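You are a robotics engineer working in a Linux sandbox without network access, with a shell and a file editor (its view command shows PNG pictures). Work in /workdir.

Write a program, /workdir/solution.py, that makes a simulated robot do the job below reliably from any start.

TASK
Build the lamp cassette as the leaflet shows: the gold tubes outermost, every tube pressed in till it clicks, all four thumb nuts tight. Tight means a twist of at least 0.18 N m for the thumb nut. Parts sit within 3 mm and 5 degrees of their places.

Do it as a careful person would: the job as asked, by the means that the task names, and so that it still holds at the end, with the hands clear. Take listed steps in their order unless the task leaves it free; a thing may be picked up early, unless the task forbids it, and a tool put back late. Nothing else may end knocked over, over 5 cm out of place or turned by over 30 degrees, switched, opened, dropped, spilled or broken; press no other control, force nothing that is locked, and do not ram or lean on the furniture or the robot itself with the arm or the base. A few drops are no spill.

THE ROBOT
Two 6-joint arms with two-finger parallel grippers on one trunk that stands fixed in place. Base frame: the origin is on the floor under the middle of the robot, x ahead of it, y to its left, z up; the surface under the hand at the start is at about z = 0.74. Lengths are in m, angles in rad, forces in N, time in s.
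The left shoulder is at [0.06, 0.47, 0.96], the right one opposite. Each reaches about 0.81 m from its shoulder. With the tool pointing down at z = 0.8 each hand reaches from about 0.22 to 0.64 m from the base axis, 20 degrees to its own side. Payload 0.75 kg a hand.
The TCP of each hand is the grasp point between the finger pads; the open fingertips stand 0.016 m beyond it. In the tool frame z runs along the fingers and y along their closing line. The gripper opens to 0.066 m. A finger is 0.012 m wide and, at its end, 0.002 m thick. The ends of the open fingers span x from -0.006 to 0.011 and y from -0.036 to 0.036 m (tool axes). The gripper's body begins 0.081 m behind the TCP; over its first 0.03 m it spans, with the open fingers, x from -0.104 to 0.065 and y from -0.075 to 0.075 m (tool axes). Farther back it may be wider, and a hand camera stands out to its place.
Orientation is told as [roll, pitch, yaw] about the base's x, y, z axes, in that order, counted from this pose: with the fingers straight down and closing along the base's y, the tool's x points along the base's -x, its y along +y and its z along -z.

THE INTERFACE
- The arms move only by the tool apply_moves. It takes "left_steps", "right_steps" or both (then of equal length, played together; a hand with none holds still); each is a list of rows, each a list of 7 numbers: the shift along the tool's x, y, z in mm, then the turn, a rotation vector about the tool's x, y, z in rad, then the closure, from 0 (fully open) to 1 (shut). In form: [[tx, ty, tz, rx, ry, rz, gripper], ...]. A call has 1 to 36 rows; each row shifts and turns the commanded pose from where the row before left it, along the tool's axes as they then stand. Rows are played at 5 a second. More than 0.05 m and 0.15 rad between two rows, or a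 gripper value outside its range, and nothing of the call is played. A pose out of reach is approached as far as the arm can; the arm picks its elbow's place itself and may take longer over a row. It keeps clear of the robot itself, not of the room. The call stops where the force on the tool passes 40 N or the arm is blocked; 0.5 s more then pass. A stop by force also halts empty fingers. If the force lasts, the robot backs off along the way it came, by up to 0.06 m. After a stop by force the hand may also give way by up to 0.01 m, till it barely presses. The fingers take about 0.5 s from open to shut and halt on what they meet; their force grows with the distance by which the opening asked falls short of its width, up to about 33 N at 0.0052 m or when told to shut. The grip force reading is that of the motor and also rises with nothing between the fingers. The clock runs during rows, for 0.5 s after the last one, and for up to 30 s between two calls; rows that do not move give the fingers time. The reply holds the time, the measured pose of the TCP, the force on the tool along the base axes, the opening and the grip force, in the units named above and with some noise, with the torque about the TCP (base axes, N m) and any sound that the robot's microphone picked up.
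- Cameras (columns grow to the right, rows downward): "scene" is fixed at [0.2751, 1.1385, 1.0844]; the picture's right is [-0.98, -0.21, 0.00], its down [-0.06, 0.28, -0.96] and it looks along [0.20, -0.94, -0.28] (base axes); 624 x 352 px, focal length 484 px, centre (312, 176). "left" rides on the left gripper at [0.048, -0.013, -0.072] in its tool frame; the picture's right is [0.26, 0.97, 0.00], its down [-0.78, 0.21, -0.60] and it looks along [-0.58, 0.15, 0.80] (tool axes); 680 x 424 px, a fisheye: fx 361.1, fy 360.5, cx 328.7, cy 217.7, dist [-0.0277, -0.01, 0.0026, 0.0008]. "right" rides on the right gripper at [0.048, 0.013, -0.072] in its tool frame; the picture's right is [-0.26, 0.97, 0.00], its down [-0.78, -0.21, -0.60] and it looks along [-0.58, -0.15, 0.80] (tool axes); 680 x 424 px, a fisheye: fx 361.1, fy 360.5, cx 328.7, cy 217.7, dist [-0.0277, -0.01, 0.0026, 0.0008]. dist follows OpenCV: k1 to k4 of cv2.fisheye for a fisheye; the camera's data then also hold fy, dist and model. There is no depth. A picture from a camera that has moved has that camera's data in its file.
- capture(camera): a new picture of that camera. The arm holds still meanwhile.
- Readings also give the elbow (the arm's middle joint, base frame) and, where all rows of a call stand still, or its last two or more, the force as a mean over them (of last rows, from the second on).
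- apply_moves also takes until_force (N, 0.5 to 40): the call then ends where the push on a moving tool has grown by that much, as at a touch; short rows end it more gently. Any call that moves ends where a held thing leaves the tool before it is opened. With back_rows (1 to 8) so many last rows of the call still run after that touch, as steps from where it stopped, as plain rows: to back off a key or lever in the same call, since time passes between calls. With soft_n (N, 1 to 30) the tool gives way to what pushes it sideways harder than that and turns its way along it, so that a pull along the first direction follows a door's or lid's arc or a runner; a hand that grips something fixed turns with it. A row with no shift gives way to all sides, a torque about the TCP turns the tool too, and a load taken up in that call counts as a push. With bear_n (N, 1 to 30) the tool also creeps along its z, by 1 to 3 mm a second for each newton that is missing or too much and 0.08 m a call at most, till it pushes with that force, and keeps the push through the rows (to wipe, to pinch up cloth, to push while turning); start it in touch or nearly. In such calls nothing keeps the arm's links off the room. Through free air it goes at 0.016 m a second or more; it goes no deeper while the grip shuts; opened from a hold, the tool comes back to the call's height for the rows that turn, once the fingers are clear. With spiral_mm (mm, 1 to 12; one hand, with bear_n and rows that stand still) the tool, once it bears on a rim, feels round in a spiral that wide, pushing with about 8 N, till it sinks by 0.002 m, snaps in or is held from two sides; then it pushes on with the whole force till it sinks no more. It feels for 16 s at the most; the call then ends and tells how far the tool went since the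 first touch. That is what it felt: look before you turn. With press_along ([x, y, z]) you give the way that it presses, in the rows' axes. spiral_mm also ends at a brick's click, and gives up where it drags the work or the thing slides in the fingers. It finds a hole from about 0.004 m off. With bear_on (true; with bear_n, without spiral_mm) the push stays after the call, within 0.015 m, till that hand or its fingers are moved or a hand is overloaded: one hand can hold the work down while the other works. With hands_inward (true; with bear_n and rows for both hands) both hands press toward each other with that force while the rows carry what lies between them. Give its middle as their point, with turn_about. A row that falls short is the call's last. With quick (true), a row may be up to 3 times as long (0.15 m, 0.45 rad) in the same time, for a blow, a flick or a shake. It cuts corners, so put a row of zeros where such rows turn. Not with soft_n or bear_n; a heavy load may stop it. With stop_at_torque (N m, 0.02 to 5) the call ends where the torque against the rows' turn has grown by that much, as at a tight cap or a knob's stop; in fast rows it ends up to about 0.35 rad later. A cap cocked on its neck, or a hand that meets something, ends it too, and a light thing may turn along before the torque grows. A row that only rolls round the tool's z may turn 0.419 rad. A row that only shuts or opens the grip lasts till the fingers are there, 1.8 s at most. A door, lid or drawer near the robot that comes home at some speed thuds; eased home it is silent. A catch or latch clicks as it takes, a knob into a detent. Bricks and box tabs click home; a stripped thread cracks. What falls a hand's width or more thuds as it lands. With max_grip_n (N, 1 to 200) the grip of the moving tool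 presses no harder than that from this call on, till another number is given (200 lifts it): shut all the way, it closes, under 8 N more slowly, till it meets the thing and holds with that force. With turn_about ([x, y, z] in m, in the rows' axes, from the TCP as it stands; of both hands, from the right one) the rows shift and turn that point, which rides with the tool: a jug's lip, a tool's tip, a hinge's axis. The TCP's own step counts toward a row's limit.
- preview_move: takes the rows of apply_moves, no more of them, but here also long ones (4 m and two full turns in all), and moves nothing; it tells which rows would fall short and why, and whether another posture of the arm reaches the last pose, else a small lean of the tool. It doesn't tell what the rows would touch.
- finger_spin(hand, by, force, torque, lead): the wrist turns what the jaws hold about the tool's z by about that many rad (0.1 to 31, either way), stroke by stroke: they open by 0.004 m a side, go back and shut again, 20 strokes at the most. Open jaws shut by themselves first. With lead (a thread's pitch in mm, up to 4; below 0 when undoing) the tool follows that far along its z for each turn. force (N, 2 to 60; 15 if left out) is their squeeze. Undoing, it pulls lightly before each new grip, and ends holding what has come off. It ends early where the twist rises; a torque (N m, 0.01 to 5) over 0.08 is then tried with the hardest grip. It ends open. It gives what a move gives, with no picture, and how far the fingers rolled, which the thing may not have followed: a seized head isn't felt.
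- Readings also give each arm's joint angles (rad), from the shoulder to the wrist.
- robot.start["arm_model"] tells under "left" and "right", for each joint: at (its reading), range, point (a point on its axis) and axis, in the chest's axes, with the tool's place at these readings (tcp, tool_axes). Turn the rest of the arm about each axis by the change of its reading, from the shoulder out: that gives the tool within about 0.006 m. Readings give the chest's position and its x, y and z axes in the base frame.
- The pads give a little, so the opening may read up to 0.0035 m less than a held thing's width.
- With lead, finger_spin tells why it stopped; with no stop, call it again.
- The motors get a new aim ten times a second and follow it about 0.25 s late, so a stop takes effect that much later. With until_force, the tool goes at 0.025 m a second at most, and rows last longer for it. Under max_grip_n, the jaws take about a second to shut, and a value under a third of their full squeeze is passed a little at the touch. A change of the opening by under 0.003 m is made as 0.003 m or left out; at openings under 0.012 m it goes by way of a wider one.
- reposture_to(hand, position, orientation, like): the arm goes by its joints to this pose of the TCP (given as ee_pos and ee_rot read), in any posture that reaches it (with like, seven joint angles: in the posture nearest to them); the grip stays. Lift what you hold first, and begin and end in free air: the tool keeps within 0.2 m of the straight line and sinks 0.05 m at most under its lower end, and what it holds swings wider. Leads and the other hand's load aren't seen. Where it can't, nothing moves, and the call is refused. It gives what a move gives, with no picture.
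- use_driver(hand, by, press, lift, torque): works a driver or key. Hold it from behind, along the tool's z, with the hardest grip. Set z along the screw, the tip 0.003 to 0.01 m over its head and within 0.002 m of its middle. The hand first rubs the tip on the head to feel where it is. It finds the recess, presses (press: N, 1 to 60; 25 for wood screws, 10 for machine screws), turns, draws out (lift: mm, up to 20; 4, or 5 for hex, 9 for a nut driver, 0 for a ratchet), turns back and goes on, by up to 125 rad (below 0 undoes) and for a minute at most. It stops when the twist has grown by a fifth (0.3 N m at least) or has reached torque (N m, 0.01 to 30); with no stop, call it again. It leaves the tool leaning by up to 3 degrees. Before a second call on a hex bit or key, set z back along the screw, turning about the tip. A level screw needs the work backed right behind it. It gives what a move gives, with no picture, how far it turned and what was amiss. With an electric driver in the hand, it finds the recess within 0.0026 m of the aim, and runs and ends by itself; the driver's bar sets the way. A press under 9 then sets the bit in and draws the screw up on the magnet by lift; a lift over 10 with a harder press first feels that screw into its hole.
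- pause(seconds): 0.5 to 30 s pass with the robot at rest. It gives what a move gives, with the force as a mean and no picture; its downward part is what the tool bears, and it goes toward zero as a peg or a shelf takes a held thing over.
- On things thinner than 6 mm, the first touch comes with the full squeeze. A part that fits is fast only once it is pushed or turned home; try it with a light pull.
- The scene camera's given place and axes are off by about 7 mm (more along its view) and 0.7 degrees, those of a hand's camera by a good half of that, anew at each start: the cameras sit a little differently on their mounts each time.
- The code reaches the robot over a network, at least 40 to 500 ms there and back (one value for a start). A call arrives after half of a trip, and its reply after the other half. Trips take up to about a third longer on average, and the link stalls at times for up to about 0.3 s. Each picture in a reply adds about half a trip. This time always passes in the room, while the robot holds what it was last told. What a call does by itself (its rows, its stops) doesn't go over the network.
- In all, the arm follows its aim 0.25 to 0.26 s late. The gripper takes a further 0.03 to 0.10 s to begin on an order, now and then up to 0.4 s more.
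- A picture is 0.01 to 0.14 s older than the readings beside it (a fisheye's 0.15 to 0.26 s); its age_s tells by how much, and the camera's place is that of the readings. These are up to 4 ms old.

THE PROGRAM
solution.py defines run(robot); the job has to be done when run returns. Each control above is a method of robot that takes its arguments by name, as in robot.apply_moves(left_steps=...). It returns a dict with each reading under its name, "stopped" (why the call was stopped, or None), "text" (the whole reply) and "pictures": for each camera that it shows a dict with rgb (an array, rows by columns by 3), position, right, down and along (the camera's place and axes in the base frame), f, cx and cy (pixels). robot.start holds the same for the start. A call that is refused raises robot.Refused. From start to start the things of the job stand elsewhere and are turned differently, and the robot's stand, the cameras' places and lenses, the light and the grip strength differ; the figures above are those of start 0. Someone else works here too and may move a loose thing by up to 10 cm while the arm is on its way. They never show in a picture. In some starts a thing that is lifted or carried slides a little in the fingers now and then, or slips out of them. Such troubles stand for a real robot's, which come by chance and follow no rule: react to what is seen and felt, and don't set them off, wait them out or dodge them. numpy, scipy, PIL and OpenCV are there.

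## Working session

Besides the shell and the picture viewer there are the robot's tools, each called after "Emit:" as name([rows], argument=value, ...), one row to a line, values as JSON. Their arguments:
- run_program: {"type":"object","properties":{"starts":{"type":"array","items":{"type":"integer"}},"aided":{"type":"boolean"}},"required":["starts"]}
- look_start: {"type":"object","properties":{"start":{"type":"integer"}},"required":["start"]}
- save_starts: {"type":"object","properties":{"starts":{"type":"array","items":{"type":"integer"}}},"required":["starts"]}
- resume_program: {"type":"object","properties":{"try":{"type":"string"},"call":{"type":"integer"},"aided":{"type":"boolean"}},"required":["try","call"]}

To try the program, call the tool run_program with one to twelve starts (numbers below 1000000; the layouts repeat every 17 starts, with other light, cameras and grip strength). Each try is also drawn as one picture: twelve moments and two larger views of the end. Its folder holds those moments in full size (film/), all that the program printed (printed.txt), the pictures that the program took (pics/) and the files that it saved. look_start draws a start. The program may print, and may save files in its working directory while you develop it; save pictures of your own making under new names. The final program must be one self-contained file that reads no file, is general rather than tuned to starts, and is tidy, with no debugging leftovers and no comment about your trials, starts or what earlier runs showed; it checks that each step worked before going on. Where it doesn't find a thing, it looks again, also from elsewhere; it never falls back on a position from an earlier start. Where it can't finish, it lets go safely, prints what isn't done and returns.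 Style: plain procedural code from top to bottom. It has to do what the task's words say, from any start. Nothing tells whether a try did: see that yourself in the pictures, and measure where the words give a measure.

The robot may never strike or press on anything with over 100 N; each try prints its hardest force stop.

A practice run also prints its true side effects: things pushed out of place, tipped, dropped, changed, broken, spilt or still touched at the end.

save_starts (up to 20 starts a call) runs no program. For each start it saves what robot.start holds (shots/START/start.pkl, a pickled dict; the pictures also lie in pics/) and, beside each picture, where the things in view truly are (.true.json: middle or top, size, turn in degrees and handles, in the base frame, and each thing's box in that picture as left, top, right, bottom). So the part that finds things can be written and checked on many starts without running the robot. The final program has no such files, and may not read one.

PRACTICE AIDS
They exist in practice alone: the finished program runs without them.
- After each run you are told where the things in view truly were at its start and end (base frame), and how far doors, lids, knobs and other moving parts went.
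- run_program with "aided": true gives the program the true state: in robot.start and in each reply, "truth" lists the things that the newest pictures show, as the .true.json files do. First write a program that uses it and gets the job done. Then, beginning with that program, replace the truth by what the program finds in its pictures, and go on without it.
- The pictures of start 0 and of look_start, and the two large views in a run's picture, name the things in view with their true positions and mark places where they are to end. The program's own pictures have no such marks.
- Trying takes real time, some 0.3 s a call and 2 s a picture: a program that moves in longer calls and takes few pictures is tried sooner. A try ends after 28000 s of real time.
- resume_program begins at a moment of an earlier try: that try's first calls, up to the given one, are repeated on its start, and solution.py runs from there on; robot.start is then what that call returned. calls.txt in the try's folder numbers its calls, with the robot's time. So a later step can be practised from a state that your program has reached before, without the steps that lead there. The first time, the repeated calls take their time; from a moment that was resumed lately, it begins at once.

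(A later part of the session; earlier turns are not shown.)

```bash
cd /workdir && wc -l src/*.py && cat build.sh && cat src/a_base.py src/b_shapes.py src/c_state.py
```

```text
   69 src/a_base.py
  134 src/b_shapes.py
  219 src/c_state.py
  225 src/d_vision.py
  198 src/e_search.py
  214 src/f_motion.py
   92 src/g_survey.py
  145 src/h_plan.py
  316 src/i_handle.py
   25 src/y_parts.py
  141 src/z_job.py
 1778 total
#!/bin/bash
# build.sh [experiment.py]: development build with logging
cd /workdir
if [ -n "$1" ]; then cat src/[a-y]_*.py x/common.py $1 dev/wrap.py > solution.py; else cat src/[a-z]_*.py dev/wrap.py > solution.py; fi
python3 -m py_compile solution.py
"""Builds the lamp cassette: six tubes, the wire guard, two end covers and four thumb nuts.

The parts are known as small solid models. Their edges are fitted to the hand cameras' pictures, and one
Kalman filter keeps the poses of the parts together with the errors of both arms and their cameras.
"""
import cv2
import numpy as np
from scipy.spatial.transform import Rotation

MM = 0.001
DEG = np.pi / 180
TABLE = 0.74
HANDS = ("left", "right")
UP = np.array([0.0, 0.0, 1.0])
DOWN = np.diag([-1.0, 1.0, -1.0])


# ---------------------------------------------------------------- geometry

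def first(entry):
    return entry[0]


def turn(vector):
    return cv2.Rodrigues(np.asarray(vector, float))[0]


def turn_of(matrix):
    return Rotation.from_matrix(matrix[:3, :3]).as_rotvec()


def rot_y(angle):
    return turn([0, angle, 0])


def rot_z(angle):
    return turn([0, 0, angle])


def frame(place=(0, 0, 0), axes=None):
    pose = np.eye(4)
    pose[:3, 3] = place
    if axes is not None:
        pose[:3, :3] = axes
    return pose


def inverse(pose):
    return frame(-pose[:3, :3].T @ pose[:3, 3], pose[:3, :3].T)


def carry(pose, points):
    return np.asarray(points, float) @ pose[:3, :3].T + pose[:3, 3]


def unit(vectors):
    return vectors / (np.linalg.norm(vectors, axis=-1, keepdims=True) + 1e-12)


def heading(pose):
    return np.arctan2(pose[1, 0], pose[0, 0])


def twists(pose):
    """World twists (velocity at the origin, spin) of small shifts and turns along a pose's own axes."""
    axes = pose[:3, :3]
    return np.block([[axes, np.cross(pose[:3, 3], axes.T).T], [np.zeros((3, 3)), axes]])


# ---------------------------------------------------------------- models of the parts (mm)

COLOURS = dict(table=(86, 108, 123), grey=(84, 85, 87), rail=(140, 134, 122), mirror=(175, 173, 170),
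               brass=(122, 92, 40), steel=(186, 187, 189), stud=(135, 132, 130), wood=(110, 84, 54), white=(208, 202, 188),
               ruby=(138, 42, 37), gold=(130, 88, 16), tube=(135, 65, 27), yellow=(185, 140, 27), black=(48, 48, 48),
               hole=(68, 66, 60), bore=(50, 32, 12), finger=(28, 28, 28))
METALS = ("brass", "steel", "stud", "gold", "tube")
PITCH = 34.0
TUBE_IN_CRADLE = 20.7
TUBE_IN_CLIPS = 28.2
GUARD_SEAT = 38.9
COVER_SEAT = 46.1
PLATE = 1.5
STUD_X, STUD_Y, STUD_HEIGHT = 110.0, 80.0, 17.4
HOLE_X = 12.1
FINGERTIP = 15.0
TIPS = np.array([3, 0, FINGERTIP]) * MM
PADS = np.array([1.5, 0, FINGERTIP / 2]) * MM


def solid(bottom, top, colour, smooth=False):
    """A convex body between two polygons; the edges along a smooth one show only as its outline."""
    bottom, top = np.array(bottom, float) * MM, np.array(top, float) * MM
    corners = np.vstack([bottom, top])
    centre = corners.mean(0)
    count = len(bottom)
    end = np.cross(bottom[1] - bottom[0], bottom[2] - bottom[1])
    normals = unit(np.vstack([np.cross(np.roll(bottom, -1, 0) - bottom, top - bottom), end, end]))
    anchors = np.vstack([bottom, bottom[0], top[0]])
    normals *= np.sign(((anchors - centre) * normals).sum(1))[:, None]
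    edges = []
    for i in range(count):
        j = (i + 1) % count
        edges += [(bottom[i], bottom[j], normals[i], normals[count], False),
                  (top[i], top[j], normals[i], normals[count + 1], False),
                  (bottom[i], top[i], normals[i - 1], normals[i], smooth)]
    return dict(normals=normals, levels=(anchors * normals).sum(1), edges=edges, colour=colour, centre=centre,
                corners=corners, radius=np.linalg.norm(corners - centre, axis=1).max())


def rectangle(x0, x1, y0, y1, z):
    return [(x0, y0, z), (x1, y0, z), (x1, y1, z), (x0, y1, z)]


def box(x0, x1, y0, y1, z0, z1, colour):
    return solid(rectangle(x0, x1, y0, y1, z0), rectangle(x0, x1, y0, y1, z1), colour)


def rod(start, end, radius, colour, sides=16):
    across = np.linalg.svd([np.subtract(end, start)])[2][1:]
    angles = np.arange(sides) * 2 * np.pi / sides
    ring = np.c_[np.cos(angles), np.sin(angles)] @ across * radius * (1 + 3.3 / sides ** 2)
    return solid(ring + start, ring + end, colour, smooth=True)


def shape(solids):
    """Solids with points along their edges: place, way, the two faces, smooth, solid's number, length."""
    rows = []
    for number, body in enumerate(solids):
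        for start, end, face_a, face_b, smooth in body["edges"]:
            length = np.linalg.norm(end - start)
            count = int(np.ceil(length / (1.5 * MM)))
            rest = np.r_[(end - start) / length, face_a, face_b, smooth, number, length / count]
            rows.append(np.c_[start + np.outer((np.arange(count) + 0.5) / count, end - start), np.tile(rest, (count, 1))])
    rows = np.vstack(rows)
    return dict(solids=solids, point=rows[:, :3], way=rows[:, 3:6], faces=(rows[:, 6:9], rows[:, 9:12]),
                smooth=rows[:, 12] > 0, number=rows[:, 13].astype(int), length=rows[:, 14],
                lot=np.arange(len(rows)) * 0.618034 % 1, centres=np.array([b["centre"] for b in solids]),
                radii=np.array([b["radius"] for b in solids]), low=rows[:, :3].min(0), high=rows[:, :3].max(0))


def housing_shape():
    solids = [box(-97, 97, -109, 109, 0, 7, "mirror")]
    for a in (-1, 1):
        solids += [box(a * 97, a * 125, -117.2, 117.2, 0, COVER_SEAT, "grey"),
                   box(-97, 97, a * 109, a * 117.2, 0, GUARD_SEAT, "grey"),
                   box(-68, 68, a * 114, a * 117.2, GUARD_SEAT, 47.2, "grey"),
                   box(a * 74, a * 97, -109, 109, 7, 19.8, "rail")]
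        for b in (-1, 1):
            solids.append(box(a * 79.5, a * 97, b * 109, b * 117.2, GUARD_SEAT, 44.3, "grey"))
            for y in (np.arange(6) - 2.5) * PITCH:
                solids.append(box(a * 78.9, a * 91.4, y + b * 8.8, y + b * 11.4, 19.8, 31, "brass"))
    return shape(solids)


def studs_shape():
    """The two studs of one end, in the frame of the cover that goes onto them."""
    return shape([rod((HOLE_X, a * STUD_Y, 0), (HOLE_X, a * STUD_Y, STUD_HEIGHT), 2.4, "stud") for a in (-1, 1)])


def cradle_shape():
    solids = [box(-96.5, 96.5, -104, 104, 0, 8, "wood")]
    for a in (-1, 1):
        for y in (np.arange(7) - 3) * PITCH:
            solids.append(box(a * 75, a * 92.2, max(y - 8.9, -104), min(y + 8.9, 104), 8, 19.2, "wood"))
    return shape(solids)


def tube_shape(colour):
    caps = [rod((a * 73, 0, 0), (a * 95, 0, 0), 7.9, "white") for a in (-1, 1)]
    return shape([rod((-73, 0, 0), (73, 0, 0), 5.7, colour)] + caps)


def guard_shape():
    solids = [box(-68.4, 68.4, -5.7, 5.7, 2.5, 3, "steel"), box(-19.3, 19.3, -5.5, 5.5, 3, 25, "black")]
    for a in (-1, 1):
        solids += [box(a * 68.4, a * 78.1, -112, 112, 2.5, 3, "steel"),
                   box(-68.4, 68.4, a * 104.3, a * 112, 2.5, 3, "steel")]
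    for x in (np.arange(7) - 3) * 17.0:
        solids.append(rod((x, -104.3, 2), (x, 104.3, 2), 1.0, "steel", 8))
    return shape(solids)


def cover_shape():
    holes = [rod((HOLE_X, a * STUD_Y, PLATE - 0.1), (HOLE_X, a * STUD_Y, PLATE + 0.05), 2.9, "hole") for a in (-1, 1)]
    arcs = [(7.25 + (6.35 if angle < 1.6 else -6.35) + 2 * np.cos(angle), 17.2 + 2 * np.sin(angle))
            for angle in np.r_[0:90:4j, 92:180:4j] * DEG]
    crown = solid([(x, -25.2, z) for x, z in arcs], [(x, 25.2, z) for x, z in arcs], "yellow", smooth=True)
    return shape([box(-27.3, 27.3, -111.7, 111.7, 0, PLATE, "yellow"), box(-1.1, 15.6, -25.7, 25.7, PLATE, 17.2, "yellow"), crown] + holes)


def nut_shape():
    return shape([rod((0, 0, 7.5), (0, 0, 18), 12.6, "black", 24), rod((0, 0, 0), (0, 0, 7.5), 7, "brass"),
                  rod((0, 0, 17.9), (0, 0, 18.05), 4.5, "brass"), rod((0, 0, 17.9), (0, 0, 18.1), 3.1, "bore")])


def finger_shape(side):
    """A finger with its pad at y = 0: the tapering end, and a hull round the rest."""
    sections = [(-1.9, 8.1, 0, 1.1, FINGERTIP), (-11.6, 14.8, 2.8, 13.9, -15), (-20.5, 21, 5.3, 25.5, -42),
                (-27.5, 29.5, 6.2, 34, -52), (-27.5, 29.5, 8.8, 36, -80)]
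    rings = [rectangle(x0, x1, side * y0, side * y1, z) for x0, x1, y0, y1, z in sections]
    return shape([solid(lower, upper, "finger") for lower, upper in zip(rings, rings[1:])])


# ---------------------------------------------------------------- the arms and the filter

ARMS = {}
THINGS = []
FILTER = {}
JOINTS = [0, 1, 3, 4, 5, 6]


def new_states(sigmas):
    """Adds unknowns to the filter and returns their indices."""
    count = len(FILTER["x"])
    FILTER["x"] = np.r_[FILTER["x"], np.zeros(len(sigmas))]
    FILTER["P"] = np.pad(FILTER["P"], (0, len(sigmas)))
    slot = np.arange(count, count + len(sigmas))
    FILTER["P"][slot, slot] = np.square(sigmas)
    return slot


def set_up_arm(start, hand):
    model, picture = start["arm_model"][hand], start["pictures"][hand]
    points, axes = np.array(model["point"]), np.array(model["axis"])
    mirror = np.sign(axes[0][2])
    signs = np.array([mirror, 1, 1, mirror, 1, mirror])
    upper = points[3] - points[1]
    tool = read_pose(start, hand)
    arm = dict(name=hand, signs=signs, limits=np.sort(np.array(model["range"])[JOINTS] * signs[:, None], axis=1),
               shoulder=points[1] + start["chest position"], upper=np.linalg.norm(upper),
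               fore=np.linalg.norm(points[5] - points[3]), hand=np.linalg.norm(model["tcp"] - points[5]),
               kink=np.arctan2(upper @ np.cross(axes[1], [0, 0, 1]), upper[2]) - model["at"][1],
               mount=inverse(tool) @ camera_frame(picture), width=start[hand + "_grip_width"], grip=0.0, load=None,
               offset=new_states(np.array([2.5, 2, 2, 3.5, 3.5, 3.5]) * DEG), drift=new_states(DRIFT),
               sag=new_states([0.02] * 3), stand=new_states([3 * MM, 3 * MM, 2 * MM]),
               seat=new_states([2.5 * MM, 2.5 * MM, 3.5 * MM] + [0.4 * DEG] * 3), lens=new_states([5, 0.5, 4, 4, 0.008]))
    arm["q"] = arm["seen from"] = joints_for(arm, tool)
    arm.update(lags=np.zeros((2, 6)), arrival=np.zeros(6))
    arm["aim"] = arm["q"]
    arm["fingers"] = [dict(name="finger", shape=finger_shape(side), side=side, parent=arm) for side in (-1, 1)]
    ARMS[hand] = arm


DRIFT = np.array([0.1, 0.1, 0.15, 0.25, 0.25, 0.25]) * DEG


def read_pose(reply, hand):
    return frame(reply[hand + "_ee_pos"], Rotation.from_euler("xyz", reply[hand + "_ee_rot"]).as_matrix() @ DOWN)


def camera_frame(picture):
    axes = np.array([picture["right"], picture["down"], picture["along"]]).T
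    return frame(picture["position"], Rotation.from_matrix(axes).as_matrix())


def linkage(arm, q):
    """The tool's pose for these joint angles, with a point on each joint's axis and that axis."""
    waist = rot_z(q[0])
    fore = waist @ rot_y(q[1] + q[2])
    rolled = fore @ rot_z(q[3])
    axes = rolled @ rot_y(q[4]) @ rot_z(q[5])
    elbow = arm["shoulder"] + arm["upper"] * (waist @ rot_y(q[1] + arm["kink"]))[:, 2]
    wrist = elbow + arm["fore"] * fore[:, 2]
    return (frame(wrist + arm["hand"] * axes[:, 2], axes),
            np.array([arm["shoulder"], arm["shoulder"], elbow, wrist, wrist, wrist]),
            np.array([waist[:, 2], waist[:, 1], waist[:, 1], fore[:, 2], rolled[:, 1], axes[:, 2]]))


def wrist_of(arm, tool):
    return tool[:3, 3] - arm["hand"] * tool[:3, 2] - arm["shoulder"]


def joints_for(arm, tool):
    wrist, a, b = wrist_of(arm, tool), arm["upper"], arm["fore"]
    span = min(np.linalg.norm(wrist), a + b - 1e-9)
    waist, slope = np.arctan2(wrist[1], wrist[0]), np.arctan2(np.hypot(*wrist[:2]), wrist[2])
    above = np.arccos((a * a + span * span - b * b) / (2 * a * span))
    below = np.arccos((b * b + span * span - a * a) / (2 * b * span))
    rest = (rot_z(waist) @ rot_y(slope + below)).T @ tool[:3, :3]
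    return np.array([waist, slope - above - arm["kink"], above + below + arm["kink"], np.arctan2(rest[1, 2], rest[0, 2]),
                     np.arccos(np.clip(rest[2, 2], -1, 1)), np.arctan2(rest[2, 1], -rest[2, 0])])


def joint_errors(arm, q):
    """How the true joint angles differ from their readings: a matrix over the filter's state."""
    tool, points, axes = linkage(arm, q)
    errors = np.zeros((6, len(FILTER["x"])))
    errors[range(6), arm["offset"]] = errors[range(6), arm["drift"]] = 1
    errors[[1, 2, 4], arm["sag"]] = np.cross(axes, tool[:3, 3] - points)[[1, 2, 4], 2]
    return errors


def fade_drift(arm):
    """The passing part of the arm's error is forgotten as the joints leave the posture of the last picture."""
    travel = np.abs(arm["q"] - arm["seen from"])
    keep = np.exp(-(travel + 0.3 * travel.max()) / 0.5)
    slot, P = arm["drift"], FILTER["P"]
    FILTER["x"][slot] *= keep
    P[slot] *= keep[:, None]
    P[:, slot] *= keep
    P[slot, slot] += DRIFT ** 2 * (1 - keep ** 2) + np.minimum(travel, 0.0006) ** 2
    arm["seen from"] = arm["q"]
    doubt(arm, 0.2 * min(travel.max(), 1))


def doubt(arm, degrees):
    FILTER["P"][arm["offset"], arm["offset"]] += (degrees * DEG) ** 2


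def nudged(pose, slopes, slot):
    change = FILTER["x"][slot]
    pose = pose @ frame(change[:3], turn(change[3:]))
    slopes[:, slot] += twists(pose)
    return pose, slopes


def pose_and_slopes(thing):
    """The true pose of a thing or of an arm's tool, and its twist for each unknown of the filter."""
    x = FILTER["x"]
    if thing is None:
        return np.eye(4), np.zeros((6, len(x)))
    if "shoulder" in thing:
        errors = joint_errors(thing, thing["q"])
        tool, points, axes = linkage(thing, thing["q"] + errors @ x)
        slopes = np.vstack([np.cross(points, axes).T, axes.T]) @ errors
        slopes[range(3), thing["stand"]] = 1
        return frame(x[thing["stand"]]) @ tool, slopes
    pose, slopes = pose_and_slopes(thing["parent"])
    if "side" in thing:
        return pose @ frame([0, thing["side"] * thing["parent"]["width"] / 2, 0]), slopes
    return nudged(pose @ thing["base"], slopes, thing["slot"])


def pose_of(thing):
    return pose_and_slopes(thing)[0]


def camera_and_slopes(arm):
    pose, slopes = pose_and_slopes(arm)
    return nudged(pose @ arm["mount"], slopes, arm["seat"])


def new_thing(name, model, level=0.0, period=np.pi):
    """A part; level is the height in mm of what shows of it from above, period the turn after which it looks the same."""
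    thing = dict(name=name, shape=model, level=level * MM, period=period, parent=None, base=None, home=False,
                 slot=new_states([0.0] * 6))
    THINGS.append(thing)
    return thing


def named(*names):
    return [thing for thing in THINGS if thing["name"] in names]


def family(thing):
    return [thing] + [part for child in THINGS if child["parent"] is thing for part in family(child)]


def root_of(thing):
    return thing if thing["parent"] is None else root_of(thing["parent"])


def the(name):
    return named(name)[0]


def seen_from(holder, thing):
    return inverse(pose_of(holder)) @ pose_of(thing)


def put(thing, parent, base, shift=(0, 0, 0), tilt=(0, 0, 0)):
    """Tells the filter anew where a thing is on its parent, and by how many mm and degrees that may be off."""
    slot = thing["slot"]
    thing.update(parent=parent, base=base)
    FILTER["x"][slot] = FILTER["P"][slot] = FILTER["P"][:, slot] = 0
    loosen(thing, shift, tilt)


def loosen(thing, shift, tilt, about=None):
    """A thing may have moved by so many mm and degrees, along its own axes or those of a given pose."""
    effect = np.diag(np.r_[np.multiply(shift, MM), np.multiply(tilt, DEG)])
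    if about is not None:
        effect = np.linalg.solve(twists(pose_of(thing)), twists(about) @ effect)
    FILTER["P"][np.ix_(thing["slot"], thing["slot"])] += effect @ effect.T


def may_have_slid(thing, shift):
    loosen(thing, (shift, shift, 0), (0, 0, shift / 4 if thing["period"] else 0))


def constrain(slopes, gaps, sigmas):
    """A Kalman update: quantities with these slopes are larger by the gaps than the filter has them."""
    P = FILTER["P"]
    gain = np.linalg.solve(slopes @ P @ slopes.T + np.diag(np.square(sigmas)), slopes @ P).T
    FILTER["x"] = FILTER["x"] + gain @ gaps
    P = P - gain @ slopes @ P
    FILTER["P"] = (P + P.T) / 2


def point_slopes(slopes, point):
    return slopes[:3] + np.cross(slopes[3:].T, point).T


def forget(thing):
    thing["last seen"] = pose_of(thing)
    put(thing, None, None)


def remember():
    return FILTER["x"].copy(), FILTER["P"].copy(), [(thing["parent"], thing["base"]) for thing in THINGS]


def recall(memory):
    FILTER.update(x=memory[0].copy(), P=memory[1].copy())
    for thing, (parent, base) in zip(THINGS, memory[2]):
        thing.update(parent=parent, base=base)


def is_known(thing):
    return thing is None or "slot" not in thing or (thing["base"] is not None and is_known(thing["parent"]))
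```

```bash
cd /workdir && cat src/d_vision.py src/e_search.py
```

```text
# ---------------------------------------------------------------- pictures

TONES = np.array([[0.2, 0.2, 0.2], [0.7, -0.7, 0], [0.4, 0.4, -0.8]], np.float32)
RANDOM = np.random.default_rng(0)


def tones(rgb):
    """Log brightness and two log colour ratios: steps in these don't depend on exposure or colour cast."""
    return np.log(np.asarray(rgb, np.float32) + 10) @ TONES.T


def make_view(arm, picture):
    arm["q"] = joints_for(arm, camera_frame(picture) @ inverse(arm["mount"]))
    fade_drift(arm)
    rgb = cv2.GaussianBlur(picture["rgb"].astype(np.float32), (0, 0), 0.8)
    return dict(arm=arm, q=arm["q"], rgb=rgb, size=np.array(rgb.shape[1::-1]), dist=np.array(picture["dist"]),
                focal=np.array([picture["f"], picture["fy"]]), centre=np.array([picture["cx"], picture["cy"]]))


def lens_of(view):
    zoom, stretch, dx, dy, bend = FILTER["x"][view["arm"]["lens"]]
    return view["focal"] + [zoom, zoom + stretch], view["centre"] + [dx, dy], view["dist"] + [bend, 0, 0, 0]


def bulge(angle, k):
    square = angle * angle
    return 1 + square * (k[0] + square * (k[1] + square * (k[2] + square * k[3])))


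def pixels_of(view, points):
    """Pixels of points that are given in the camera's frame."""
    focal, centre, k = lens_of(view)
    off_axis = np.hypot(points[..., 0], points[..., 1]) + 1e-12
    angle = np.minimum(np.arctan2(off_axis, points[..., 2]), 1.5)
    return points[..., :2] * (angle * bulge(angle, k) / off_axis)[..., None] * focal + centre


def rays_of(view, pixels):
    focal, centre, k = lens_of(view)
    flat = (pixels - centre) / focal
    angle = radius = np.linalg.norm(flat, axis=-1)
    for _ in range(4):
        angle = radius / bulge(angle, k)
    return np.concatenate([unit(flat) * np.sin(angle)[..., None], np.cos(angle)[..., None]], -1)


def in_picture(view, pixels, margin=3):
    inside = ((pixels > margin) & (pixels < view["size"] - 1 - margin)).all(-1)
    return inside & (np.linalg.norm(pixels - view["centre"], axis=-1) < 355)


def sample(image, pixels):
    pixels = pixels.astype(np.float32)
    return cv2.remap(image, pixels[..., 0], pixels[..., 1], cv2.INTER_LINEAR, borderMode=cv2.BORDER_REPLICATE)


def cast(eye, rays, things):
    """For each ray what it meets first: distance, expected colour and the solid's id (0 for the table)."""
    depth = np.where(rays[:, 2] < -1e-3, (TABLE - eye[2]) / np.minimum(rays[:, 2], -1e-3), 9.0) + 0.2 * MM
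    colour = np.tile(np.float32(COLOURS["table"]), (len(rays), 1))
    owner = np.zeros(len(rays), np.int64)
    for thing in things:
        pose, model = pose_of(thing), thing["shape"]
        origin, ways = carry(inverse(pose), eye), rays @ pose[:3, :3]
        offsets = model["centres"] - origin
        room = (offsets ** 2).sum(1) - model["radii"] ** 2
        near = offsets @ ways.T > np.where(room > 0, np.sqrt(np.abs(room)), -9)[:, None]
        for body, chosen in zip(model["solids"], near):
            chosen = np.flatnonzero(chosen)
            if len(chosen) == 0:
                continue
            slope = body["normals"] @ ways[chosen].T + 1e-12
            reach = (body["levels"] - body["normals"] @ origin)[:, None] / slope
            entry = np.where(slope < 0, reach, -9)
            front = entry.max(0)
            hit = (front < np.where(slope > 0, reach, 9).min(0)) & (front > 0) & (front < depth[chosen])
            upward = (body["normals"] @ pose[2, :3])[entry[:, hit].argmax(0)]
            chosen = chosen[hit]
            depth[chosen], owner[chosen] = front[hit], id(thing)
            paint = np.array(COLOURS[body["colour"]])
            shade = 1 if body["colour"] in METALS else 0.7 * np.sqrt(paint / paint.max())
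            colour[chosen] = paint * shade ** (1 - np.abs(upward))[:, None]
    return depth, colour, owner


def scenery(view):
    return [thing for thing in THINGS if is_known(thing)] + view["arm"]["fingers"]


def expected_edges(view, things, spacing):
    """Points on the things' visible edges: pixel, normal, colour step across, and slopes of the pixel along
    the normal for a twist of the things and for the lens."""
    camera = camera_and_slopes(view["arm"])[0]
    eye, to_camera = camera[:3, 3], inverse(camera)
    found = []
    for thing in things:
        pose, model = pose_of(thing), thing["shape"]
        sight = carry(inverse(pose), eye) - model["point"]
        front = [(sight * face).sum(1) > 0 for face in model["faces"]]
        seen = np.linalg.norm(np.cross(sight, model["way"]), axis=1) / (sight ** 2).sum(1) * view["focal"][0]
        keep = np.where(model["smooth"], front[0] ^ front[1], front[0] | front[1])
        keep &= (model["lot"] < seen * model["length"] / spacing) & (seen * np.linalg.norm(sight, axis=1) > 100)
        if "side" in thing:
            keep &= model["point"][:, 2] > -12 * MM
        found.append(np.c_[carry(pose, model["point"][keep]), model["way"][keep] @ pose[:3, :3].T, model["smooth"][keep]])
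    found = np.vstack(found)
    pixels = pixels_of(view, carry(to_camera, found[:, :3]))
    keep = in_picture(view, pixels)
    points, ways, slack, pixels = found[keep, :3], found[keep, 3:6], 0.02 + 0.05 * found[keep, 6], pixels[keep]
    normals = unit(pixels_of(view, carry(to_camera, points + 1e-5 * ways)) - pixels)[:, ::-1] * [-1, 1]
    sides = np.stack([pixels + 0.9 * normals, pixels - 0.9 * normals])
    depth, colour, owner = cast(eye, rays_of(view, sides).reshape(-1, 3) @ camera[:3, :3].T, scenery(view))
    distance = np.linalg.norm(points - eye, axis=1)
    behind = depth.reshape(2, -1) / distance - 1
    own = np.isin(owner, [id(thing) for thing in things]).reshape(2, -1)
    step = np.subtract(*tones(colour).reshape(2, -1, 3))
    keep = (own & (np.abs(behind) < slack)).any(0) & (behind > -1.5 * slack).all(0) & (np.linalg.norm(step, axis=1) > 0.06)
    if "side" not in things[0]:
        keep &= ~sample(finger_mask(view), pixels[None])[0].astype(bool) if len(pixels) else keep
    points, pixels, normals, step = points[keep], pixels[keep], normals[keep], step[keep]
    slope = np.stack([((pixels_of(view, carry(to_camera, points + 1e-6 * axis)) - pixels) * normals).sum(1) / 1e-6
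                      for axis in np.eye(3)], 1)
    flat = (pixels - view["centre"]) / view["focal"]
    outward = (flat * normals).sum(1)
    lens = np.c_[outward, flat[:, 1] * normals[:, 1], normals, outward * (flat ** 2).sum(1) * view["focal"][0]]
    return pixels, normals, step, np.c_[slope, np.cross(points, slope), lens]


def outline_mask(view, things):
    """Where these things cover the picture, with a margin."""
    to_camera = inverse(camera_and_slopes(view["arm"])[0])
    mask = np.zeros(view["size"][::-1], np.uint8)
    for thing in things:
        model = thing["shape"]
        pixels = pixels_of(view, carry(to_camera @ pose_of(thing), model["point"])).astype(np.int32)
        for number in range(len(model["solids"])):
            cv2.fillConvexPoly(mask, cv2.convexHull(pixels[model["number"] == number]), 1)
    return cv2.dilate(mask, np.ones((9, 9), np.uint8))


def finger_mask(view):
    if "fingers" not in view:
        view["fingers"] = outline_mask(view, view["arm"]["fingers"])
    return view["fingers"]


def edge_candidates(view, pixels, normals, step, reach):
    """The places along each normal where the picture has such a colour step, and how well (0 to 1)."""
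    along = np.arange(-reach - 2, reach + 2.1)
    line = pixels[:, None] + along[None, :, None] * normals[:, None]
    across = normals[:, None, ::-1] * [-1.5, 1.5]
    profile = (sample(view["rgb"], line) + sample(view["rgb"], line + across) + sample(view["rgb"], line - across)) / 3
    level = cv2.GaussianBlur(profile, (13, 1), 4, borderType=cv2.BORDER_REPLICATE)[:, 1:-1] + 10
    change = ((profile[:, 2:] - profile[:, :-2]) / level) @ TONES.T
    size = np.linalg.norm(step, axis=1, keepdims=True)
    match = (change * (step / size)[:, None]).sum(2)
    astray = np.linalg.norm((change - match[..., None] * (step / size)[:, None]) * [0.4, 1, 1], axis=2)
    before, middle, after = match[:, :-2], match[:, 1:-1], match[:, 2:]
    score = np.clip((middle - 0.6 * astray[:, 1:-1] - 0.015) / np.minimum(0.25 * size, 0.15), 0, 1)
    score *= (middle >= before) & (middle > after)
    place = along[2:-2] + np.clip(0.5 * (after - before) / np.maximum(2 * middle - before - after, 1e-6), -0.5, 0.5)
    best = np.argsort(-score - 0.1 * score * middle, axis=1)[:, :2 + int(reach) // 6]
    return np.take_along_axis(place, best, 1).astype(np.float32), np.take_along_axis(score, best, 1).astype(np.float32)


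def agreement(place, score, shifts, sigma):
    return score * np.exp(-0.5 * ((place - shifts[..., None]) / sigma) ** 2)


def best_guess(place, score, worth, slopes, spread, sigma):
    """Searches the likely changes of pose and lens for the one under which most edges agree."""
    values, vectors = np.linalg.eigh(spread)
    root = vectors * np.sqrt(np.maximum(values, 0))
    effect = (slopes @ root).astype(np.float32)
    best = np.zeros((1, len(root)))
    for scale in (1.0, 1.0, 0.6, 0.4, 0.25, 0.15):
        tries = np.vstack([best, best[RANDOM.integers(len(best), size=250)] + scale * RANDOM.normal(size=(250, len(root)))])
        merit = agreement(place, score, tries.astype(np.float32) @ effect.T, max(1.5, 0.4 * scale * sigma)).max(2) @ worth
        best = tries[np.argsort(0.001 * (tries ** 2).sum(1) - merit / worth.sum())[:5]]
    return root @ best[0]


def rarity(normals):
    """More weight for the edges that run in a way in which few others do."""
    share = (np.linalg.svd(normals, full_matrices=False)[0] ** 2).sum(1)
    return np.minimum(share / share.mean(), 3)


def fit(view, things, spacing=4):
    """Moves the filter so that the things, as one body, meet their edges in the picture.
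    Returns the share of the expected edges that were found, or None where too little is in view."""
    arm, start, P = view["arm"], FILTER["x"].copy(), FILTER["P"]
    for stage in range(5):
        pixels, normals, step, slopes = expected_edges(view, things, spacing)
        if len(pixels) < 20:
            FILTER["x"] = start
            return None
        link = np.vstack([pose_and_slopes(things[0])[1] - camera_and_slopes(arm)[1], np.eye(len(start))[arm["lens"]]])
        spread = link @ P @ link.T
        worth = np.minimum(np.linalg.norm(step, axis=1) / 0.4, 1) * rarity(normals)
        if stage == 0:
            sigma = float(np.clip(np.sqrt(((slopes @ spread) * slopes).sum(1).mean()), 1.5, 18))
        place, score = edge_candidates(view, pixels, normals, step, np.ceil(2.5 * sigma + 1))
        change, done = np.zeros(11), link @ (FILTER["x"] - start)
        if stage == 0 and sigma > 2.5:
            few = slice(None, None, 1 + len(place) // 300)
            change = best_guess(place[few], score[few], worth[few], slopes[few], spread, sigma)
        for width in np.geomspace(max(0.35 * sigma, 1.2), max(0.15 * sigma, 0.8), 6):
            votes = agreement(place, score, slopes @ change, width)
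            chosen = np.take_along_axis(place, votes.argmax(1)[:, None], 1)[:, 0]
            weight = worth * votes.max(1) / (votes.max(1) + 0.2)
            weight /= (3 + weight.sum() / 60) * max(width, 0.8) ** 2 * 0.6
            firmness = slopes.T @ (weight[:, None] * slopes)
            gain = np.linalg.inv(np.eye(11) + firmness @ spread)
            pull = gain @ (slopes.T @ (weight * chosen) + firmness @ done)
            change = spread @ pull - done
        FILTER["x"] = start + P @ link.T @ pull
        if sigma <= 2 and stage > 0 and np.abs(slopes @ change).max() < 1:
            break
        sigma = max(1.5, 0.4 * sigma)
    P = P - P @ link.T @ gain @ firmness @ link @ P
    FILTER["P"] = (P + P.T) / 2
    return float(np.minimum(2 * agreement(place, score, slopes @ change, 1.5).max(1), 1) @ worth / worth.sum())


# ---------------------------------------------------------------- finding the parts

BENCH = np.array([[0.1, -0.8], [0.8, 1.0]])
MAP_CELL = 5 * MM
# The share of a thing's edges that has to be found: to be sure of it at once, to accept the best of several fits
# near where it was, and to accept a thing whose place wasn't known.
QUALITY = dict(housing=(0.67, 0.55, 0.65), cradle=(0.72, 0.55, 0.58), guard=(0.88, 0.68, 0.68), cover=(0.88, 0.68, 0.68),
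               nut=(0.85, 0.65, 0.65), ruby=(0.8, 0.62, 0.62), gold=(0.8, 0.62, 0.62))
SIGHTING = np.array([7 * MM, 7 * MM, 4 * DEG])


def bench_grid(cell, level=0.0):
    x, y = np.meshgrid(*[np.arange(low, high, cell) for low, high in BENCH.T], indexing="ij")
    return np.stack([x, y, np.full_like(x, TABLE + level)], -1)


def likeness(shades, colour):
    """How well tones agree with one of the known colours, from 0 to 1."""
    wanted = tones(COLOURS[colour])
    chroma = 0.05 + 0.2 * np.linalg.norm(wanted[1:])
    spread = np.float32([0.3 if colour in METALS + ("mirror",) else 0.17, chroma, chroma])
    return np.exp(-0.5 * (((shades - wanted) / spread) ** 2).sum(-1))


def top_view(view, grid, hidden=()):
    """The picture's tones laid onto a level grid, balanced so that the table has its own; and the cells it shows."""
    pixels = pixels_of(view, carry(inverse(camera_and_slopes(view["arm"])[0]), grid))
    shown = in_picture(view, pixels) & (sample(finger_mask(view) | outline_mask(view, hidden), pixels) == 0)
    shades = tones(sample(view["rgb"], pixels))
    for power in (0.3, 1, 1):
        weight = likeness(shades[shown], "table") ** power
        shades -= weight @ (shades[shown] - tones(COLOURS["table"])) / (weight.sum() + 1e-6)
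    return shades, shown


def bare_table(view):
    shades, shown = top_view(view, bench_grid(MAP_CELL))
    return shown & (likeness(shades, "table") > 0.3)


def portrait(thing, half, cell):
    """Where each colour shows when a thing and what it holds are seen from above, with a rim of table round them."""
    size, names = 2 * half + 1, list(COLOURS)
    canvas = np.full((4 * size, 4 * size), len(names), np.uint8)
    bodies = [(carry(place_on(thing, part), body["corners"]), body["colour"])
              for part in family(thing) for body in part["shape"]["solids"]]
    for corners, colour in sorted(bodies, key=lambda body: body[0][:, 2].max()):
        cv2.fillConvexPoly(canvas, cv2.convexHull(np.int32(corners[:, 1::-1] * 4 / cell + 2 * size)), names.index(colour))
    outside = canvas == len(names)
    distance = cv2.distanceTransform(outside.astype(np.uint8), cv2.DIST_L2, 3)
    canvas[(distance > 3) & (distance < 16)] = names.index("table")
    return {names[k]: cv2.resize(np.float32(canvas == k), (size, size), interpolation=cv2.INTER_AREA)
            for k in np.unique(canvas) if k < len(names)}


def place_on(thing, part):
    return np.eye(4) if part is thing else place_on(thing, part["parent"]) @ part["base"]


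def lying(thing, place, yaw, height=0.0):
    return frame([place[0], place[1], TABLE + height - thing["shape"]["low"][2]], rot_z(yaw))


def twins_of(thing):
    return [other for other in named(thing["name"]) if other is not thing and is_known(other)]


def sightings(view, thing, height):
    """The poses, on the table or so high above it, in which the thing is most like the picture; the best first."""
    radius = np.linalg.norm(thing["shape"]["high"][:2])
    cell = np.clip(radius / 33, 2 * MM, 5 * MM)
    half = int(radius / cell) + 4
    grid = bench_grid(cell, thing["level"] + height)
    shades, shown = top_view(view, grid, twins_of(thing) + [held for held in THINGS if held is view["arm"]["load"]])
    left, top, columns, rows = cv2.boundingRect(shown.astype(np.uint8))
    if columns == 0:
        return []
    window = np.s_[top:top + rows, left:left + columns]
    former = heading(pose_of(thing) if is_known(thing) else thing.get("last seen", np.eye(4)))
    yaws = former + np.arange(-90, 90, 5 if thing["period"] else 180) * DEG
    scores, total = np.zeros((len(yaws), rows, columns)), 0
    for colour, area in portrait(thing, half, cell).items():
        found = np.pad(likeness(shades[window], colour) * shown[window], half)
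        weight = 0 if colour == "table" and height else np.sqrt(area.sum())
        total += weight
        for score, yaw in zip(scores, yaws):
            turned = cv2.warpAffine(area, cv2.getRotationMatrix2D((half, half), yaw / DEG, 1), area.shape)
            score += weight * np.log(0.02 + cv2.matchTemplate(found, turned / turned.sum(), cv2.TM_CCORR))
    scores, poses = np.exp(scores / total), []
    while len(poses) < 8 and scores.max() > 0.27:
        k, i, j = np.unravel_index(scores.argmax(), scores.shape)
        for flip in (0, np.pi) if thing["period"] > np.pi else (0,):
            poses.append(lying(thing, grid[window][i, j], yaws[k] + flip, height))
        alike = np.cos(2 * (yaws - yaws[k])) > 0
        scores[alike, max(i - half // 2, 0):i + half // 2 + 1, max(j - half // 2, 0):j + half // 2 + 1] = 0
    return poses


def share_shown(view, thing, pose):
    points = carry(inverse(camera_and_slopes(view["arm"])[0]) @ pose, thing["shape"]["point"][::3])
    pixels = pixels_of(view, points)
    return (in_picture(view, pixels) & (sample(finger_mask(view), pixels[None])[0] == 0)).mean()


def adopt(view, thing, pose):
    """Takes a sighting in: as news about the arm where the filter's doubts explain it, else as a new place."""
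    propped = pose[2, 3] > lying(thing, (0, 0), 0)[2, 3] + 4 * MM
    rise, tilt = (8, 6) if propped else (0.2, 0.05)
    for anew in (not is_known(thing) or thing["parent"] is not None, True):
        if anew:
            put(thing, None, pose, (150, 150, rise), (tilt, tilt, 40 if thing["period"] else 0))
        known, slopes = pose_and_slopes(thing)
        slopes = slopes - camera_and_slopes(view["arm"])[1]
        slopes = np.vstack([point_slopes(slopes, known[:3, 3])[:2], slopes[5]])
        period = thing["period"] or 1e-9
        gaps = np.r_[(pose - known)[:2, 3], (heading(pose) - heading(known) + period / 2) % period - period / 2]
        spread = slopes @ FILTER["P"] @ slopes.T
        if spread[0, 0] + spread[1, 1] > (8 * MM) ** 2 and gaps @ np.linalg.solve(spread + np.diag(SIGHTING ** 2), gaps) < 12:
            return constrain(slopes, gaps, SIGHTING)
        pose = frame(pose[:3, 3], rot_z(heading(known) + gaps[2]))


def refit(view, things, least=0.5):
    """Fits things to a picture, and takes that back if too few of their edges are there."""
    memory = remember()
    if (fit(view, things) or 0) >= least:
        return True
    recall(memory)
    return False


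def fit_fingers(view, tries=1):
    """Tells the camera's seat on the hand from the fingers' outline; their dark hollows are evened out first."""
    floor = np.percentile(view["rgb"][finger_mask(view) > 0], 75, axis=0).astype(np.float32)
    evened, memory, found = dict(view, rgb=np.maximum(view["rgb"], floor)), remember(), []
    for _ in range(tries):
        found.append((fit(evened, view["arm"]["fingers"]) or 0, remember()))
        recall(memory)
    recall(max(found + [(0.6, memory)], key=first)[1])


def refit_or_moved(view, thing, shift, tilt, about=None):
    """Fits a thing where it should be; it is taken to have moved by about so much if that fits clearly better."""
    memory = remember()
    firm, kept = fit(view, [thing]) or 0, remember()
    recall(memory)
    loosen(thing, shift, tilt, about)
    moved = fit(view, [thing]) or 0
    if moved < max(firm + 0.08, 0.5):
        recall(kept if firm > 0.35 else memory)
    return max(firm, moved) > 0.5


def is_vacant(thing, pose):
    """No other thing of the same kind is known to lie there on the table."""
    return not any((np.abs(carry(inverse(pose_of(other)), pose[:3, 3])) < other["shape"]["high"] + 10 * MM)[:2].all()
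                   for other in twins_of(thing) if other["parent"] is None)


def locate(view, thing):
    """Finds a thing with what it holds in a picture: where it was last seen, near there, or anywhere on the table.
    A part that has gone missing may also lie on top of other things."""
    memory, found, poses = remember(), [], []
    sure, least = QUALITY[thing["name"]][0], QUALITY[thing["name"]][1 if is_known(thing) else 2]
    if is_known(thing):
        found.append((fit(view, family(thing)) or 0, remember()))
        if found[0][0] > sure:
            return True
        recall(memory)
        if found[0][0]:
            poses = [pose_of(thing) @ frame([x * MM, y * MM, 0]) for x in (0, -16, 16) for y in (0, -17, 17, -PITCH, PITCH)]
    for height in (0, 0.013, 0.028, 0.045) if "last seen" in thing and thing["name"] in GRIPS else (0,):
        poses += [pose for pose in sightings(view, thing, height)
                  if share_shown(view, thing, pose) > 0.75 and is_vacant(thing, pose)]
    for pose in poses:
        doubt(view["arm"], 0.5)
        adopt(view, thing, pose)
        found.append(((fit(view, family(thing)) or 0) - 0.04 - (pose[2, 3] - TABLE), remember()))
        recall(memory)
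    quality, best = max(found, key=first, default=(0, None))
    if quality > least:
        recall(best)
    return quality > least


def colour_of(view, tube):
    """The colour that shows where a tube's glass should be; gloss may make it paler."""
    pose, cell = pose_of(tube), 2 * MM
    shades, shown = top_view(view, bench_grid(cell, pose[2, 3] - TABLE))
    points = carry(pose, np.outer(np.linspace(-65, 65, 40), [MM, 0, 0]))[:, :2]
    cells = tuple(np.clip(np.int32((points - BENCH[0]) / cell + 0.5), 0, np.array(shown.shape) - 1).T)
    if shown[cells].sum() < 8:
        return None
    hue = np.median(shades[cells][shown[cells]], axis=0)[1:]
    return min((np.linalg.norm(hue - depth * tones(COLOURS[name])[1:]), name)
               for name in ("ruby", "gold", "wood") for depth in (0.5, 0.75, 1))[1]
```

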